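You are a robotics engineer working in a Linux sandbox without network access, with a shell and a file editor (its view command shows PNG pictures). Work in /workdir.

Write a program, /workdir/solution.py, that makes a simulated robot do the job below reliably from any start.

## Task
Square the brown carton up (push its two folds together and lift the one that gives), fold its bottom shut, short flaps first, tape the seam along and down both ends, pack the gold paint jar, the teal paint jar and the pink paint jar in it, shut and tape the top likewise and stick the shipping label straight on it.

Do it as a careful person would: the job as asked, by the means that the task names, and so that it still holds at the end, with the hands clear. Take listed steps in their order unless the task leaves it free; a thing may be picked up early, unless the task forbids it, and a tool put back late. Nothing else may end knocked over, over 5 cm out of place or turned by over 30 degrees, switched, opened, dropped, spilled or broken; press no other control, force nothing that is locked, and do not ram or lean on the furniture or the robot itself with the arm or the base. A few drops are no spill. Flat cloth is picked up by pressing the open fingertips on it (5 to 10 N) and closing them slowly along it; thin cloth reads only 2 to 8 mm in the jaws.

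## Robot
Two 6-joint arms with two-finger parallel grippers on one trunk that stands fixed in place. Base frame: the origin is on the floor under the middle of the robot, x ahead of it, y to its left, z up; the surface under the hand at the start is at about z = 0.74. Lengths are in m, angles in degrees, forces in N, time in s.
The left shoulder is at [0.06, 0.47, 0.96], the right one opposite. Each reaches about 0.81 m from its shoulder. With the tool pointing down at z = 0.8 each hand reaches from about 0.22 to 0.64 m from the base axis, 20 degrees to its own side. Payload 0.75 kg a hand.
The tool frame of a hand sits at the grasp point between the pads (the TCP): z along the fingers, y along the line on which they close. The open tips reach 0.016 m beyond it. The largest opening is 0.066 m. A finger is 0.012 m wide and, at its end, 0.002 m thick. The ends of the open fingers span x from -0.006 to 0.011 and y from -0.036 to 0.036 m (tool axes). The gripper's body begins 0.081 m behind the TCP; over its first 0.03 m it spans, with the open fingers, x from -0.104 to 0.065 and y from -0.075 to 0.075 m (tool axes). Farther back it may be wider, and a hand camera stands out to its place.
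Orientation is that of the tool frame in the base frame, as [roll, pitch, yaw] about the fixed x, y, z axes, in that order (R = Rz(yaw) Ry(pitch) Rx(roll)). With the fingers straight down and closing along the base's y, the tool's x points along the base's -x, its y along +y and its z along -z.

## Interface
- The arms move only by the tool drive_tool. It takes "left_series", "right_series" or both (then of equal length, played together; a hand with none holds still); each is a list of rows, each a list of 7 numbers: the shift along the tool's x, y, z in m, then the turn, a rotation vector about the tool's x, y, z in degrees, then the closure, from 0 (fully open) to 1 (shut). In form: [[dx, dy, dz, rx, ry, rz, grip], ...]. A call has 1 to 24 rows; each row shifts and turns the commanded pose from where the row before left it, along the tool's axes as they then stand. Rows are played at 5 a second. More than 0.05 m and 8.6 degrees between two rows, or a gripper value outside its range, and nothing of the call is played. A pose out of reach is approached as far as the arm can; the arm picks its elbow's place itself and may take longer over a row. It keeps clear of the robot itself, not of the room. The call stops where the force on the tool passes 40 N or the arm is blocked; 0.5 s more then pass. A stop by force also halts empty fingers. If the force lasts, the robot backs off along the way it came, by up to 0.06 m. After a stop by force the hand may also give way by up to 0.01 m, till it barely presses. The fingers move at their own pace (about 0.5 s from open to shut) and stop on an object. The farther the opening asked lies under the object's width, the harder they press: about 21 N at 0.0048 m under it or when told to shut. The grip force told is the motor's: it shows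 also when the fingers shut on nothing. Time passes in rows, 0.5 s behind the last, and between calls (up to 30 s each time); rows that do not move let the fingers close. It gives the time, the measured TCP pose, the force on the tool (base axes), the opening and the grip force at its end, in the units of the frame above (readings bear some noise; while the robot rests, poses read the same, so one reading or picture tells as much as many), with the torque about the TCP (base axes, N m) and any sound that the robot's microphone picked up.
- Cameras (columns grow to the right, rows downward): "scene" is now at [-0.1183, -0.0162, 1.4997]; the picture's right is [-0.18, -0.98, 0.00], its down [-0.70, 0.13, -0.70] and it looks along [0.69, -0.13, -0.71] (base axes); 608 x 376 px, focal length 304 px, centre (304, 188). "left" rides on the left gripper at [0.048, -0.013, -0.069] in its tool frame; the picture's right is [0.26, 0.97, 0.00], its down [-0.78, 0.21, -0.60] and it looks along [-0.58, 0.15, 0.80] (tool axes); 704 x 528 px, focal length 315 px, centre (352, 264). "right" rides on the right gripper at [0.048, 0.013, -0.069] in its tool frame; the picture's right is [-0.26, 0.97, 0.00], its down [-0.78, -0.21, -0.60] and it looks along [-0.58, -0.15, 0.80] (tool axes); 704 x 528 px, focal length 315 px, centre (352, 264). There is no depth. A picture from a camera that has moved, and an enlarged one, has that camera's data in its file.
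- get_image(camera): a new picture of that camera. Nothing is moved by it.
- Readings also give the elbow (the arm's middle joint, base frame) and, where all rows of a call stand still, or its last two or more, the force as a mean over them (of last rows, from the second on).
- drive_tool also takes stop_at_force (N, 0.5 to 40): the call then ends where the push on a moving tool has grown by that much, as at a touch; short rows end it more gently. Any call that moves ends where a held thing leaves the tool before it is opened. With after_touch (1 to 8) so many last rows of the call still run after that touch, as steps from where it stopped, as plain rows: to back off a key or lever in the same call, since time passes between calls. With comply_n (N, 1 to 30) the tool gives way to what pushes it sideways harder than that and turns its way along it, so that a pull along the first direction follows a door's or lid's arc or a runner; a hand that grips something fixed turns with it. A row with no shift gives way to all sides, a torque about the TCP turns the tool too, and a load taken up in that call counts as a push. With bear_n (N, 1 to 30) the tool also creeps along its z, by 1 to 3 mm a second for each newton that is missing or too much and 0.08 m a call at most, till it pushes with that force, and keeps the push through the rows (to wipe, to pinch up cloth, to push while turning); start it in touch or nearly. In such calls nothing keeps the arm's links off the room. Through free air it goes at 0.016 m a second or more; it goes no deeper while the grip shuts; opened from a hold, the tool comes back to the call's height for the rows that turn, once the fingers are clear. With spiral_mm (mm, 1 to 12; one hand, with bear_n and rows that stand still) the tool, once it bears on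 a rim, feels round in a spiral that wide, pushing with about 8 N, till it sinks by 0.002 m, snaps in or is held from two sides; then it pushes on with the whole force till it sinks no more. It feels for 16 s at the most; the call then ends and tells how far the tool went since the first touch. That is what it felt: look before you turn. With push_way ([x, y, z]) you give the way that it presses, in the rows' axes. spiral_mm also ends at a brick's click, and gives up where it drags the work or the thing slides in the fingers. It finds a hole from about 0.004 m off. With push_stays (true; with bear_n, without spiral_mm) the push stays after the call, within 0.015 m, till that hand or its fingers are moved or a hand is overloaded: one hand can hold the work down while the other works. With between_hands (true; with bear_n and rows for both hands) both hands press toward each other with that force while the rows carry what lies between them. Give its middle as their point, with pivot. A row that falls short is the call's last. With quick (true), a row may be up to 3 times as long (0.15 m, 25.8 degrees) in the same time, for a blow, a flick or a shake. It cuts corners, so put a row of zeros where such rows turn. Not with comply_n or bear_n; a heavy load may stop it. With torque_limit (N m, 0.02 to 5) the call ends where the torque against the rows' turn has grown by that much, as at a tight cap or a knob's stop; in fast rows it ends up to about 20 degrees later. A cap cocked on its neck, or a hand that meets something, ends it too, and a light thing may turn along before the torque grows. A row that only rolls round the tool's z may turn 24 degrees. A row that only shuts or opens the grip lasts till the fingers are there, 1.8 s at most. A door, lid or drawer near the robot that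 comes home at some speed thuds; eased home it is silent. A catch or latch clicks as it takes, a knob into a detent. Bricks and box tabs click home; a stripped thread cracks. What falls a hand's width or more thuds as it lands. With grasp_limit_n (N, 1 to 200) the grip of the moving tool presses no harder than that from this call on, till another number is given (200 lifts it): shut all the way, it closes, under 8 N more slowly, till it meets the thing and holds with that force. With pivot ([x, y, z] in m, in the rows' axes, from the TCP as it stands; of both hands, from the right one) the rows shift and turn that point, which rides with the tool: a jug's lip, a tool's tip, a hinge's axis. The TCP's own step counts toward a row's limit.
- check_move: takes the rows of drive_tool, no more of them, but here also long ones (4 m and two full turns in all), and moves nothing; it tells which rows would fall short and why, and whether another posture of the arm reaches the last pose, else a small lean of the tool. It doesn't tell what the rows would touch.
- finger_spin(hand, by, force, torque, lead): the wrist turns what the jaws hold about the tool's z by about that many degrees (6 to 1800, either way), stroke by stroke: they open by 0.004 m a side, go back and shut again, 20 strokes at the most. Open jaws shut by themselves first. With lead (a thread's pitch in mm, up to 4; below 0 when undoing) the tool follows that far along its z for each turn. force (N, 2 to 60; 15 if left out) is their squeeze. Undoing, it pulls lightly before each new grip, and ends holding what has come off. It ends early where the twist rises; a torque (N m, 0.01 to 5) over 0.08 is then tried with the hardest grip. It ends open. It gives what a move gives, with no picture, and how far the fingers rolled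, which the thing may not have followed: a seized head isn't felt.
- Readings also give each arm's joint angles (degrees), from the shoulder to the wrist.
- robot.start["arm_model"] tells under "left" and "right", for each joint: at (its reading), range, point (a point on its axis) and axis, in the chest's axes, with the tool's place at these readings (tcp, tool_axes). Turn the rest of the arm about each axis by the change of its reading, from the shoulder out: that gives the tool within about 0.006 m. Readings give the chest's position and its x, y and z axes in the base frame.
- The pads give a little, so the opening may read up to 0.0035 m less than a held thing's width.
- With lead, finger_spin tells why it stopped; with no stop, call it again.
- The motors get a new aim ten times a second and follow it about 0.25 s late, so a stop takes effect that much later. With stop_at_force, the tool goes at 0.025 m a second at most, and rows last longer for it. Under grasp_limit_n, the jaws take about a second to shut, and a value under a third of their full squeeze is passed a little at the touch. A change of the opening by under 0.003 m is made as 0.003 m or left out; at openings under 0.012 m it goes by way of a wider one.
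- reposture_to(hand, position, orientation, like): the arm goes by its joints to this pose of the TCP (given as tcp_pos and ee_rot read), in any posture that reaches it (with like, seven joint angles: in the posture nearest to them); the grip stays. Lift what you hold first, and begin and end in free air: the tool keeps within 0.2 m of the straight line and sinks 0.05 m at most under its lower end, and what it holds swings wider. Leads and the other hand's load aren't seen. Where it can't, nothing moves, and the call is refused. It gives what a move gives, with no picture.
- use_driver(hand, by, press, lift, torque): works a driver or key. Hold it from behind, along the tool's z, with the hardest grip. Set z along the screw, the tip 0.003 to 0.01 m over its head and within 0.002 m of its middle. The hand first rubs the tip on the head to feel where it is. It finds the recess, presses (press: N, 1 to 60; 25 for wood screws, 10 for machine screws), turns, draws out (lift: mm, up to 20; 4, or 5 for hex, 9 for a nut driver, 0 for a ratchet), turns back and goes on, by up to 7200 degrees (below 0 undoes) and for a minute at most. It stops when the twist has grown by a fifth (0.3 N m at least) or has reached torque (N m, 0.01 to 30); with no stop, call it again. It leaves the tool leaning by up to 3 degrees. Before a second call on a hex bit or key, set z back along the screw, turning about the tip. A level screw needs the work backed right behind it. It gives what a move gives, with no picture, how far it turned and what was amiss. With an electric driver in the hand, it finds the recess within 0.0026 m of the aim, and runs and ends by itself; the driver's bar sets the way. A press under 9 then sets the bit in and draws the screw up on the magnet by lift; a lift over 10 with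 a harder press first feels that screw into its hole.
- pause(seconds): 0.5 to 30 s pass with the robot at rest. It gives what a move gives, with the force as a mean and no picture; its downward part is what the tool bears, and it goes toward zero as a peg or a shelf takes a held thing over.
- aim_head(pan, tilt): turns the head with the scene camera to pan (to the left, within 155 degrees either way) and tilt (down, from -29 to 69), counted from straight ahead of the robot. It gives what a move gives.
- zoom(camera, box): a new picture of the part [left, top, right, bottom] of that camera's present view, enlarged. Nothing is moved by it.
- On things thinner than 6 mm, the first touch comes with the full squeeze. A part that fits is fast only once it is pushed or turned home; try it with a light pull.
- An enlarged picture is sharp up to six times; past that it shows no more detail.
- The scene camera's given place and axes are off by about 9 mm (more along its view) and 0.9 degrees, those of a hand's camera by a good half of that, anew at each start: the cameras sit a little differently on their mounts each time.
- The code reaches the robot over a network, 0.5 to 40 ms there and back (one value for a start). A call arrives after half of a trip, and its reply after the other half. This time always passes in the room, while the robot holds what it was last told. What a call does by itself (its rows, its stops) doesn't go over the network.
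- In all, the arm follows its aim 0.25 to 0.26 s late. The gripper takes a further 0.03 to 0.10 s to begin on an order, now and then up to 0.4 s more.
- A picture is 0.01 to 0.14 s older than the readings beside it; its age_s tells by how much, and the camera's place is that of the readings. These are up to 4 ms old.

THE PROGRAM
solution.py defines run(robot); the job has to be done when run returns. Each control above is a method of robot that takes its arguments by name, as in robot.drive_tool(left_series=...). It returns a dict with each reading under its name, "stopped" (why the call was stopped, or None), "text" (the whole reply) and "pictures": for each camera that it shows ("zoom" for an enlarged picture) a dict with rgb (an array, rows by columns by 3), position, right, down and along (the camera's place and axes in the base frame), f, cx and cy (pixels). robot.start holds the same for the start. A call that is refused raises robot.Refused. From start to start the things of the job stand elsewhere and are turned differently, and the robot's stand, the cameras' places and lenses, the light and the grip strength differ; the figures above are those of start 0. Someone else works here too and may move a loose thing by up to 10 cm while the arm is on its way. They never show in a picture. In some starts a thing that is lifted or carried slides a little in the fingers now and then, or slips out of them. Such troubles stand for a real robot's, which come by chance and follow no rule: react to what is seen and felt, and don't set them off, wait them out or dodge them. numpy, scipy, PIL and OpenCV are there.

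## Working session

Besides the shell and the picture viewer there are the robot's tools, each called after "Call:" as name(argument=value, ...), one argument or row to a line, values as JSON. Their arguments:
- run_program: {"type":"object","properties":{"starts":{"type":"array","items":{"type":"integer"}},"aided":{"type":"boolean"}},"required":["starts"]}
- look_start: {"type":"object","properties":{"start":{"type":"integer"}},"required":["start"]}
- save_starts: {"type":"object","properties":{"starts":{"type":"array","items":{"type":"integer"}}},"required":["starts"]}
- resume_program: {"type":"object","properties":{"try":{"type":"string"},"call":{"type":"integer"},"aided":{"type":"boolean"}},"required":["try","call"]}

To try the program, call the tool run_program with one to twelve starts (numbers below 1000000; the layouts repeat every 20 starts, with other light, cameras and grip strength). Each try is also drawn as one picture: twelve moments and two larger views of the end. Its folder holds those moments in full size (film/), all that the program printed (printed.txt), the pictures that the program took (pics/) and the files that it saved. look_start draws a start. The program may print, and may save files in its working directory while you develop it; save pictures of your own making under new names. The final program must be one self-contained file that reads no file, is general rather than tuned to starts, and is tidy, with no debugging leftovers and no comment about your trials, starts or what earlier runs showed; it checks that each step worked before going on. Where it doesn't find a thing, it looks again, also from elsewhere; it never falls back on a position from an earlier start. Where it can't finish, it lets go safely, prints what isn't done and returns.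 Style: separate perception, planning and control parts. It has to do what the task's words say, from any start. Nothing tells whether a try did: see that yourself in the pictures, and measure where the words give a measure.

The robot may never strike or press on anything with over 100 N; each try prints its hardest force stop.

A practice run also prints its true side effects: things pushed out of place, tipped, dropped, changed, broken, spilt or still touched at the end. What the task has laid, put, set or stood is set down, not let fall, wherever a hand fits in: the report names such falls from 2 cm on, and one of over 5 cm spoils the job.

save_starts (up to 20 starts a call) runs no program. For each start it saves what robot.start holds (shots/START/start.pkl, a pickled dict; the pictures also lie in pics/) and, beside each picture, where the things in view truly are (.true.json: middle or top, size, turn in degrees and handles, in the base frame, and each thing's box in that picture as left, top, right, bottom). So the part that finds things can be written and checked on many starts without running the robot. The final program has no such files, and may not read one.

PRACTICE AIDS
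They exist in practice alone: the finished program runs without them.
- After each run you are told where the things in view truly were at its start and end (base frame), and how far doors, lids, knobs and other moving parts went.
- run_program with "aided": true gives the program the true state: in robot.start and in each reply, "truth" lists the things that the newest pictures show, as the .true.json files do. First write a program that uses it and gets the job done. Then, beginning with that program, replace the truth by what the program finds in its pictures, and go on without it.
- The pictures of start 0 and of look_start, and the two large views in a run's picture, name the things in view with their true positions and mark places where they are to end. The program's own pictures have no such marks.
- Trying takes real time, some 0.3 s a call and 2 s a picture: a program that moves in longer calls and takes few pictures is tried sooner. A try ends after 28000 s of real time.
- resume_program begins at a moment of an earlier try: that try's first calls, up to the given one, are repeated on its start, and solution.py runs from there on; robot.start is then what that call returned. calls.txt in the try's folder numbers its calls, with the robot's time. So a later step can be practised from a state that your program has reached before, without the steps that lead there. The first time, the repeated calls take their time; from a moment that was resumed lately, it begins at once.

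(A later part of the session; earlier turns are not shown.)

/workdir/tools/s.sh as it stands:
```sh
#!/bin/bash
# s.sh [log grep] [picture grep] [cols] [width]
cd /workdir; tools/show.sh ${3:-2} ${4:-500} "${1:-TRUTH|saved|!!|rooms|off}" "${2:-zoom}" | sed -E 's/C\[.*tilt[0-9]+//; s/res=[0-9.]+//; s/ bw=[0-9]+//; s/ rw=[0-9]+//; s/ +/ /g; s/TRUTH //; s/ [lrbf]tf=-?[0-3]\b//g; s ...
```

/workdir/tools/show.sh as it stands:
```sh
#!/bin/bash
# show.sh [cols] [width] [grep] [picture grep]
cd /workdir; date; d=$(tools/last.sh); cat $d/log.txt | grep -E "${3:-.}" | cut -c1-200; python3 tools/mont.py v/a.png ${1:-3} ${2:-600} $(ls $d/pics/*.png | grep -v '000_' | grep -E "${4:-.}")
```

Call:
resume_program(
  try="runs/051_start10",
  call=148,
  aided=true,
)

```text
start 10: the program ran to its end; ended at 389 s after 31 calls; force stops 0; side effects: order carton back bottom is still touched; picture: runs/052_start10/film.png
truly, at the start (base frame, m): brown carton middle [0.402, 0.021, 0.742], turned -88.0 degrees; gold paint jar middle [0.402, 0.213, 0.772], turned -104.0 degrees; brown carton inside top [0.36, 0.02, 0.818], turned -88.0 degrees; teal paint jar middle [0.441, 0.288, 0.772], turned -21.0 degrees; pink paint jar middle [0.544, 0.166, 0.772], turned 41.0 degrees; shipping label middle [0.601, 0.278, 0.815], turned -87.0 degrees; brown carton back bottom flap middle [0.32, -0.131, 0.751], turned to 0.0 degrees (shut 90.0, open 0.0); brown carton back wall middle [0.406, -0.129, 0.751], turned to 178.0 degrees (shut 90.0, open 0.0); brown carton front bottom flap middle [0.316, 0.019, 0.742], turned to 0.0 degrees (shut 90.0, open 0.0); brown carton left bottom flap middle [0.319, 0.054, 0.748], turned to 0.0 degrees (shut 90.0, open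 0.0); brown carton left wall middle [0.401, 0.056, 0.748], turned to 2.0 degrees (shut 90.0, open 0.0); brown carton back top flap middle [0.492, -0.127, 0.751], turned to 0.0 degrees (shut 90.0, open 0.0); brown carton front top flap middle [0.488, 0.023, 0.742], turned to 0.0 degrees (shut 90.0, open 0.0); brown carton left top flap middle [0.484, 0.058, 0.748], turned to 0.0 degrees (shut 90.0, open 0.0); purple t-shirt middle [0.449, 0.453, 0.761], its own corners (two of the hem, then the upper outer ends) [[0.406, 0.445, 0.745], [0.392, 0.472, 0.742], [0.435, 0.408, 0.741], [0.392, 0.527, 0.741]], the middle of its top edge [0.488, 0.442, 0.746], 27% lying open; label feeder middle [0.627, 0.279, 0.777], turned -87.0 degrees
truly, at the end (base frame, m): brown carton middle [0.313, -0.141, 0.865], turned -5.0 degrees; gold paint jar middle [0.337, 0.337, 0.772], turned -93.0 degrees; brown carton inside top [0.318, -0.065, 0.907], turned -5.0 degrees; teal paint jar middle [0.502, 0.326, 0.772], turned -21.0 degrees; pink paint jar middle [0.554, 0.181, 0.772], turned 31.0 degrees; shipping label middle [0.601, 0.278, 0.815], turned -87.0 degrees; brown carton back bottom flap middle [0.322, -0.026, 0.913], turned to 90.3 degrees (shut 90.0, open 0.0); brown carton back wall middle [0.327, 0.012, 0.865], turned to 90.3 degrees (shut 90.0, open 0.0); brown carton right bottom flap middle [0.392, -0.071, 0.912], turned to 90.0 degrees (shut 90.0, open 0.0); brown carton left bottom flap middle [0.245, -0.058, 0.906], turned to 90.0 degrees (shut 90.0, open 0.0); brown carton front bottom flap middle [0.312, -0.116, 0.941], turned to 42.2 degrees (shut 90.0, open 0.0); brown carton left wall middle [0.209, -0.055, 0.86], turned to 89.7 degrees (shut 90.0, open 0.0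); brown carton back top flap middle [0.331, 0.015, 0.779], turned to -5.3 degrees (shut 90.0, open 0.0); brown carton right top flap middle [0.436, -0.074, 0.787], turned to -1.1 degrees (shut 90.0, open 0.0); brown carton left top flap middle [0.213, -0.055, 0.777], turned to 1.0 degrees (shut 90.0, open 0.0); brown carton front top flap middle [0.318, -0.139, 0.778], turned to 3.7 degrees (shut 90.0, open 0.0)
truly, parts that move: brown carton back bottom flap turns from 90 (shut) to 0 (open) degrees: 0 at the start, -1.5 to 90.3 on the way, 90.3 at the end; brown carton back wall turns from 90 (shut) to 0 (open) degrees: 178 at the start, 87.6 to 178 on the way, 90.3 at the end; brown carton front bottom flap turns from 90 (shut) to 0 (open) degrees: 0 at the start, -2.8 to 82.8 on the way, 42.2 at the end; brown carton left bottom flap turns from 90 (shut) to 0 (open) degrees: 0 at the start, 0 to 172 on the way, 90 at the end; brown carton left wall turns from 90 (shut) to 0 (open) degrees: 2 at the start, 2 to 92.4 on the way, 89.7 at the end; brown carton back top flap turns from 90 (shut) to 0 (open) degrees: 0 at the start, -5.3 to 1.2 on the way, -5.3 at the end; brown carton front top flap turns from 90 (shut) to 0 (open) degrees: 0 at the start, -0.1 to 3.7 on the way, 3.7 at the end; brown carton left top flap turns from 90 (shut) to 0 (open) degrees: 0 at the start, 0 to 1.1 on the way, 1 at the end
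```

```bash
cd /workdir; tools/s.sh 'TRUTH|saved|!!|gun|Error|Trouble' zoom 3 450
```

```text
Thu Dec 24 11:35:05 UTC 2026
 start K=[ 0.4001 -0.0099 0.864 ] u=[-0.02 1. -0. ] w=[ 0. -0. -1.] | bbf=-1 fbf=-1 lbf=96 lw=87 rbf=97
 right pinched w=0.0025 K=[ 0.4094 -0.0105 0.869 ] u=[-0.01 1. -0. ] w=[ 0.06 0. -1. ] | bbf=-1 fbf=-3 lbf=94 lw=87 rbf=
 released K=[ 0.3715 -0.042 0.864 ] u=[-0.71 0.71 -0. ] w=[ 0. -0. -1.] | bbf=-1 fbf=-1 lbf=89 lw=88 rbf=89
=== saved yawed at call 157
 flap (0, 15) K=[ 0.3715 -0.0408 0.864 ] u=[-0.69 0.72 -0. ] w=[ 0. -0. -1.] | bbf=8 fbf=13 lbf=89 lw=87 rbf=89
 flap (30, 45, 60) K=[ 0.3665 -0.0448 0.864 ] u=[-0.67 0.74 -0. ] w=[-0. -0. -1.] | bbf=41 fbf=57 lbf=89 lw=87 rbf=89
 flap (75, 90) K=[ 0.366 -0.047 0.864] u=[-0.66 0.75 0. ] w=[-0. -0. -1.] | bbf=79 fbf=83 lbf=90 lw=87 rbf=89
=== saved longs at call 164
 apart K=[ 0.3425 -0.0475 0.864 ] u=[-0.79 0.61 0. ] w=[-0. 0. -1.] | bbf=73 fbf=78 lbf=89 lw=92 rbf=90
 left over seam K=[ 0.3225 -0.062 0.864 ] u=[-0.99 0.13 -0. ] w=[ 0. 0. -1.] | bbf=90 fbf=78 lbf=90 lw=90 rbf=90
 RES left holds K=[ 0.3213 -0.0635 0.8647] u=[-1. 0.08 -0.04] w=[ 0.04 -0. -1. ] | bbf=90 btf=-5 fbf=42 lbf=90 lw=90 rbf=90 
 !! None ["right hand out of reach, approached as far as the arm can: row 1 (row 1: the arm can't take that pose from this posture; short by 0.005 m and 0.0 degrees)"]
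 gun None
 gun None
=== saved gun at call 179
```

View /workdir/v/a.png

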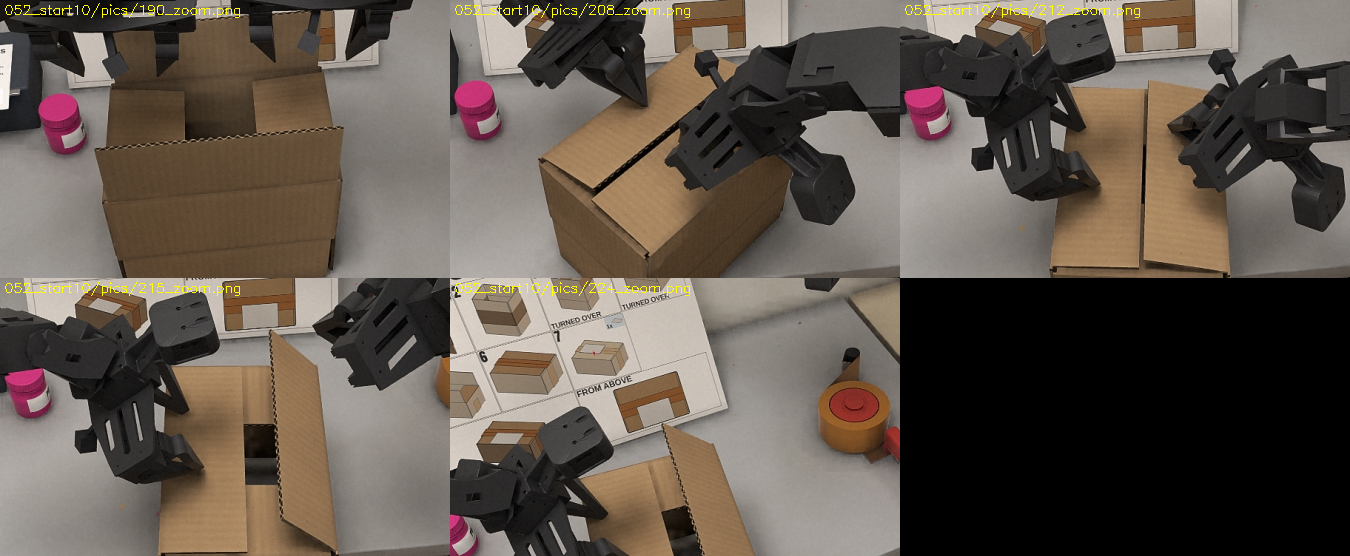

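```bash
cd /workdir; cat src/a_geom.py src/b_control.py
```

```text
import cv2
import numpy as np
from scipy import ndimage, optimize
from scipy.spatial.transform import Rotation

# =====================================================================================================
# Geometry
# =====================================================================================================

UP = np.array([0.0, 0.0, 1.0])


def vec(*parts):
    return np.array(parts, float)


def sin(degrees):
    return np.sin(np.radians(degrees))


def cos(degrees):
    return np.cos(np.radians(degrees))


def atan(y, x):
    return np.degrees(np.arctan2(y, x))


def norm(v):
    return float(np.linalg.norm(v))


def unit(v):
    return np.asarray(v, float) / norm(v)


def wrap(degrees, period=360):
    return (degrees + period / 2) % period - period / 2


def turn(rotation_vector):
    """Rotation matrix of a rotation vector in degrees."""
    return Rotation.from_rotvec(np.radians(rotation_vector)).as_matrix()


def turn_of(matrix):
    return np.degrees(Rotation.from_matrix(matrix).as_rotvec())


def rx(degrees):
    return turn((degrees, 0, 0))


def ry(degrees):
    return turn((0, degrees, 0))


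def rz(degrees):
    return turn((0, 0, degrees))


def axes(z, y=None, x=None):
    """Axes with the given z, and with y or x as near to the given one as that allows."""
    z = unit(z)
    if y is None:
        y = np.cross(z, x)
    x = unit(np.cross(y, z))
    return np.column_stack([x, np.cross(z, x), z])


class Pose:
    """A place and axes; also a frame in which points and other poses are given."""

    def __init__(self, p, R=np.eye(3)):
        self.p, self.R = np.array(p, float), np.array(R, float)

    def __matmul__(self, other):
        if isinstance(other, Pose):
            return Pose(self @ other.p, self.R @ other.R)
        return self.p + np.asarray(other, float) @ self.R.T

    def inverse(self):
        return Pose(-self.R.T @ self.p, self.R.T)

    def shifted(self, *shift):
        return Pose(self.p + np.ravel(shift), self.R)

    def toward(self, other, share):
        return Pose(self.p + share * (other.p - self.p), self.R @ turn(share * turn_of(self.R.T @ other.R)))

    @property
    def yaw(self):
        return atan(self.R[1, 0], self.R[0, 0])


# ----- the arms ---------------------------------------------------------------------------------------

HANDS = ("left", "right")
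SIDE = {"left": 1, "right": -1}
UPPER_ARM, FOREARM, HAND, ELBOW_OFFSET = 0.3059, 0.3, 0.1997, 11.31
JOINT_RANGE = np.array([[-175, 175], [-104, 70], [2, 178], [-175, 175], [-105, 126], [-175, 175]], float)


def shoulder(hand):
    return vec(0.06, 0.47 * SIDE[hand], 0.96)


def tool_at(hand, joints):
    """Forward kinematics."""
    swing, lift, elbow, twist, bend, roll = joints
    s = -SIDE[hand]
    forearm = rz(s * swing) @ ry(lift + elbow - 90)
    wrist = shoulder(hand) + rz(s * swing) @ ry(lift + ELBOW_OFFSET) @ UP * UPPER_ARM + forearm[:, 0] * FOREARM
    R = forearm @ rx(s * twist) @ ry(bend) @ rx(s * roll) @ ry(90)
    return Pose(wrist + R[:, 2] * HAND, R)


def joints_for(hand, pose):
    """Inverse kinematics with the elbow up; None where the pose is out of reach."""
    s = -SIDE[hand]
    wrist = pose.p - pose.R[:, 2] * HAND - shoulder(hand)
    swing, out, reach = atan(wrist[1], wrist[0]), norm(wrist[:2]), norm(wrist)
    if not 0.05 < reach < UPPER_ARM + FOREARM - 1e-4:
        return None
    inner = np.degrees(np.arccos((UPPER_ARM ** 2 + reach ** 2 - FOREARM ** 2) / (2 * UPPER_ARM * reach)))
    lean = atan(out, wrist[2]) - inner
    pitch = atan(UPPER_ARM * cos(lean) - wrist[2], out - UPPER_ARM * sin(lean))
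    M = (rz(swing) @ ry(pitch)).T @ pose.R @ ry(-90)
    bend = np.degrees(np.arccos(np.clip(M[0, 0], -1, 1)))
    lift = lean - ELBOW_OFFSET
    return vec(s * swing, lift, pitch + 90 - lift, s * atan(M[1, 0], -M[2, 0]), bend, s * atan(M[0, 1], M[0, 2]))


def within_reach(hand, pose):
    """The pose itself, or the nearest one with the same axes that the arm reaches."""
    wrist = pose @ (0, 0, -HAND) - shoulder(hand)
    return pose.shifted(-unit(wrist) * max(0.0, norm(wrist) - (UPPER_ARM + FOREARM - 0.006)))


def joint_room(hand, *poses, flipped=False):
    """Degrees to the nearest joint limit along the poses, played one after another; negative where the arm can't.

    The wrist has two postures for each pose, and keeps the one that it begins in.
    """
    room, last = 180.0, None
    for pose in poses:
        joints = joints_for(hand, pose)
        if joints is None:
            return -99.0
        joints = flip_wrist(joints) if flipped else joints
        last = joints if last is None else last + wrap(joints - last)
        room = min(room, np.minimum(last - JOINT_RANGE[:, 0], JOINT_RANGE[:, 1] - last).min())
    return float(room)


def flip_wrist(joints):
    return wrap(joints * vec(1, 1, 1, 1, -1, 1) + vec(0, 0, 0, 180, 0, 180))


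# =====================================================================================================
# Control
# =====================================================================================================

OPEN, SHUT = 0.0, 1.0
FULL_OPENING = 0.066
FINGERTIP = vec(0.002, 0, 0.016)
EASING = (0.015, 0.006, 0.002)


class Trouble(Exception):
    """A step did not work."""


def closure(opening):
    return 1 - opening / FULL_OPENING


def tip_at(point, R):
    """The tool's pose that puts the middle of the fingertips at the point."""
    return Pose(np.asarray(point) - R @ FINGERTIP, R)


class Arm:
    """Turns wanted poses into rows. Each joint is led by its friction and its sag, so that it gets there."""

    def __init__(self, name, pose, grip):
        self.name, self.grip, self.trim = name, grip, np.zeros(6)
        self.restart(pose)

    def restart(self, pose):
        self.want = self.sent = pose
        self.joints, self.way = joints_for(self.name, pose), np.zeros(6)

    def row_to(self, pose, grip):
        aim = within_reach(self.name, pose)
        joints = joints_for(self.name, aim)
        if joints is not None and joints[2] > 20:
            if self.joints is not None:
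                self.way = np.clip(self.way + wrap(joints - self.joints) / 0.15, -1, 1)
            out = norm((pose @ (0, 0, -0.1) - shoulder(self.name))[:2])
            friction = vec(0.14, 0.12 + 2.1 * out, 0.46, 0.18, 0.25, 0.2)
            sag = vec(0, 3.35 * out - 0.27, 0.42, 0, 0, 0)
            aim = tool_at(self.name, joints + self.way * friction - sag - self.trim)
        step = self.sent.inverse() @ aim
        shift, rotation = step.p, turn_of(step.R)
        share = min(1, 0.049 / max(norm(shift), 1e-9), 8.5 / max(norm(rotation), 1e-9))
        self.sent = self.sent @ Pose(share * shift, turn(share * rotation))
        self.want, self.joints, self.grip = pose, joints, grip
        return [float(x) for x in (*(share * shift), *(share * rotation), grip)]

    def learn_trim(self, measured):
        joints = joints_for(self.name, measured)
        if joints is not None and self.joints is not None:
            self.trim = np.clip(self.trim + 0.8 * wrap(joints - self.joints), -2.5, 2.5)
            self.joints = joints


class Control:
    """Moves the hands through poses in the base frame."""

    def __init__(self, robot):
        self.robot, self.reading = robot, robot.start
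        self.arms = {hand: Arm(hand, self.pose(hand), OPEN) for hand in HANDS}

    def call(self, name, **arguments):
        reply = getattr(self.robot, name)(**arguments)
        if "left_tcp_pos" in reply:
            self.reading = reply
        return reply

    def pose(self, hand):
        R = Rotation.from_euler("xyz", self.reading[hand + "_ee_rot"], degrees=True).as_matrix()
        return Pose(self.reading[hand + "_tcp_pos"], R)

    def want(self, hand):
        return self.arms[hand].want

    def opening(self, hand):
        return self.reading[hand + "_width"]

    def move(self, step=0.03, swing=6.0, **arguments):
        """left, right: a pose, a closure or a list of these; both lists are played together, entry by entry.

        Other arguments go to drive_tool. Tells whether the move ran to its end.
        """
        paths = {hand: arguments.pop(hand) for hand in HANDS if hand in arguments}
        paths = {hand: path if isinstance(path, list) else [path] for hand, path in paths.items()}
        now = {hand: (self.want(hand), self.arms[hand].grip) for hand in paths}
        rows, last = [], max(map(len, paths.values())) - 1
        for index in range(last + 1):
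            goal, count, size = {}, 1, 0
            for hand, path in paths.items():
                entry, (pose, grip) = path[min(index, len(path) - 1)], now[hand]
                goal[hand] = (entry, grip) if isinstance(entry, Pose) else (pose, entry)
                way = pose.inverse() @ goal[hand][0]
                count = max(count, int(np.ceil(max(norm(way.p) / step, norm(turn_of(way.R)) / swing) - 1e-6)))
                size = max(size, norm(way.p) + 0.003 * norm(turn_of(way.R)))
            shares = [(k + 1) / count for k in range(count)]
            if index == last:
                shares[-1:] = [1 - left / size for left in EASING if left < 0.7 * size / count] + [1]
            rows += [{hand: (now[hand][0].toward(pose, share), grip) for hand, (pose, grip) in goal.items()}
                     for share in shares]
            now = goal
        for first in range(0, len(rows), 24):
            series = {hand + "_series": [self.arms[hand].row_to(*row[hand]) for row in rows[first:first + 24]]
                      for hand in paths}
            reply = self.call("drive_tool", **series, **arguments)
            for hand in paths:
                if reply["stopped"] or f"{hand} hand out of reach" in reply["text"]:
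                    self.arms[hand].restart(self.pose(hand))
            if reply["stopped"]:
                return False
        return True

    def settle(self, *hands, tolerance=0.003, rounds=2):
        """In free air: takes out what is left between the wanted and the read pose."""
        for _ in range(rounds):
            off = [hand for hand in hands if norm(self.pose(hand).p - self.want(hand).p) > tolerance]
            if not off:
                return
            for hand in off:
                self.arms[hand].learn_trim(self.pose(hand))
            self.move(**{hand: self.want(hand) for hand in off})

    def reposture(self, hand, pose, flipped=False):
        orientation = Rotation.from_matrix(pose.R).as_euler("xyz", degrees=True)
        pose = within_reach(hand, pose)
        joints = joints_for(hand, pose)
        like = np.insert(flip_wrist(joints) if flipped else joints, 2, 0)
        self.call("reposture_to", hand=hand, position=pose.p.tolist(), orientation=orientation.tolist(),
                  like=like.tolist())
        self.arms[hand].restart(pose)
```

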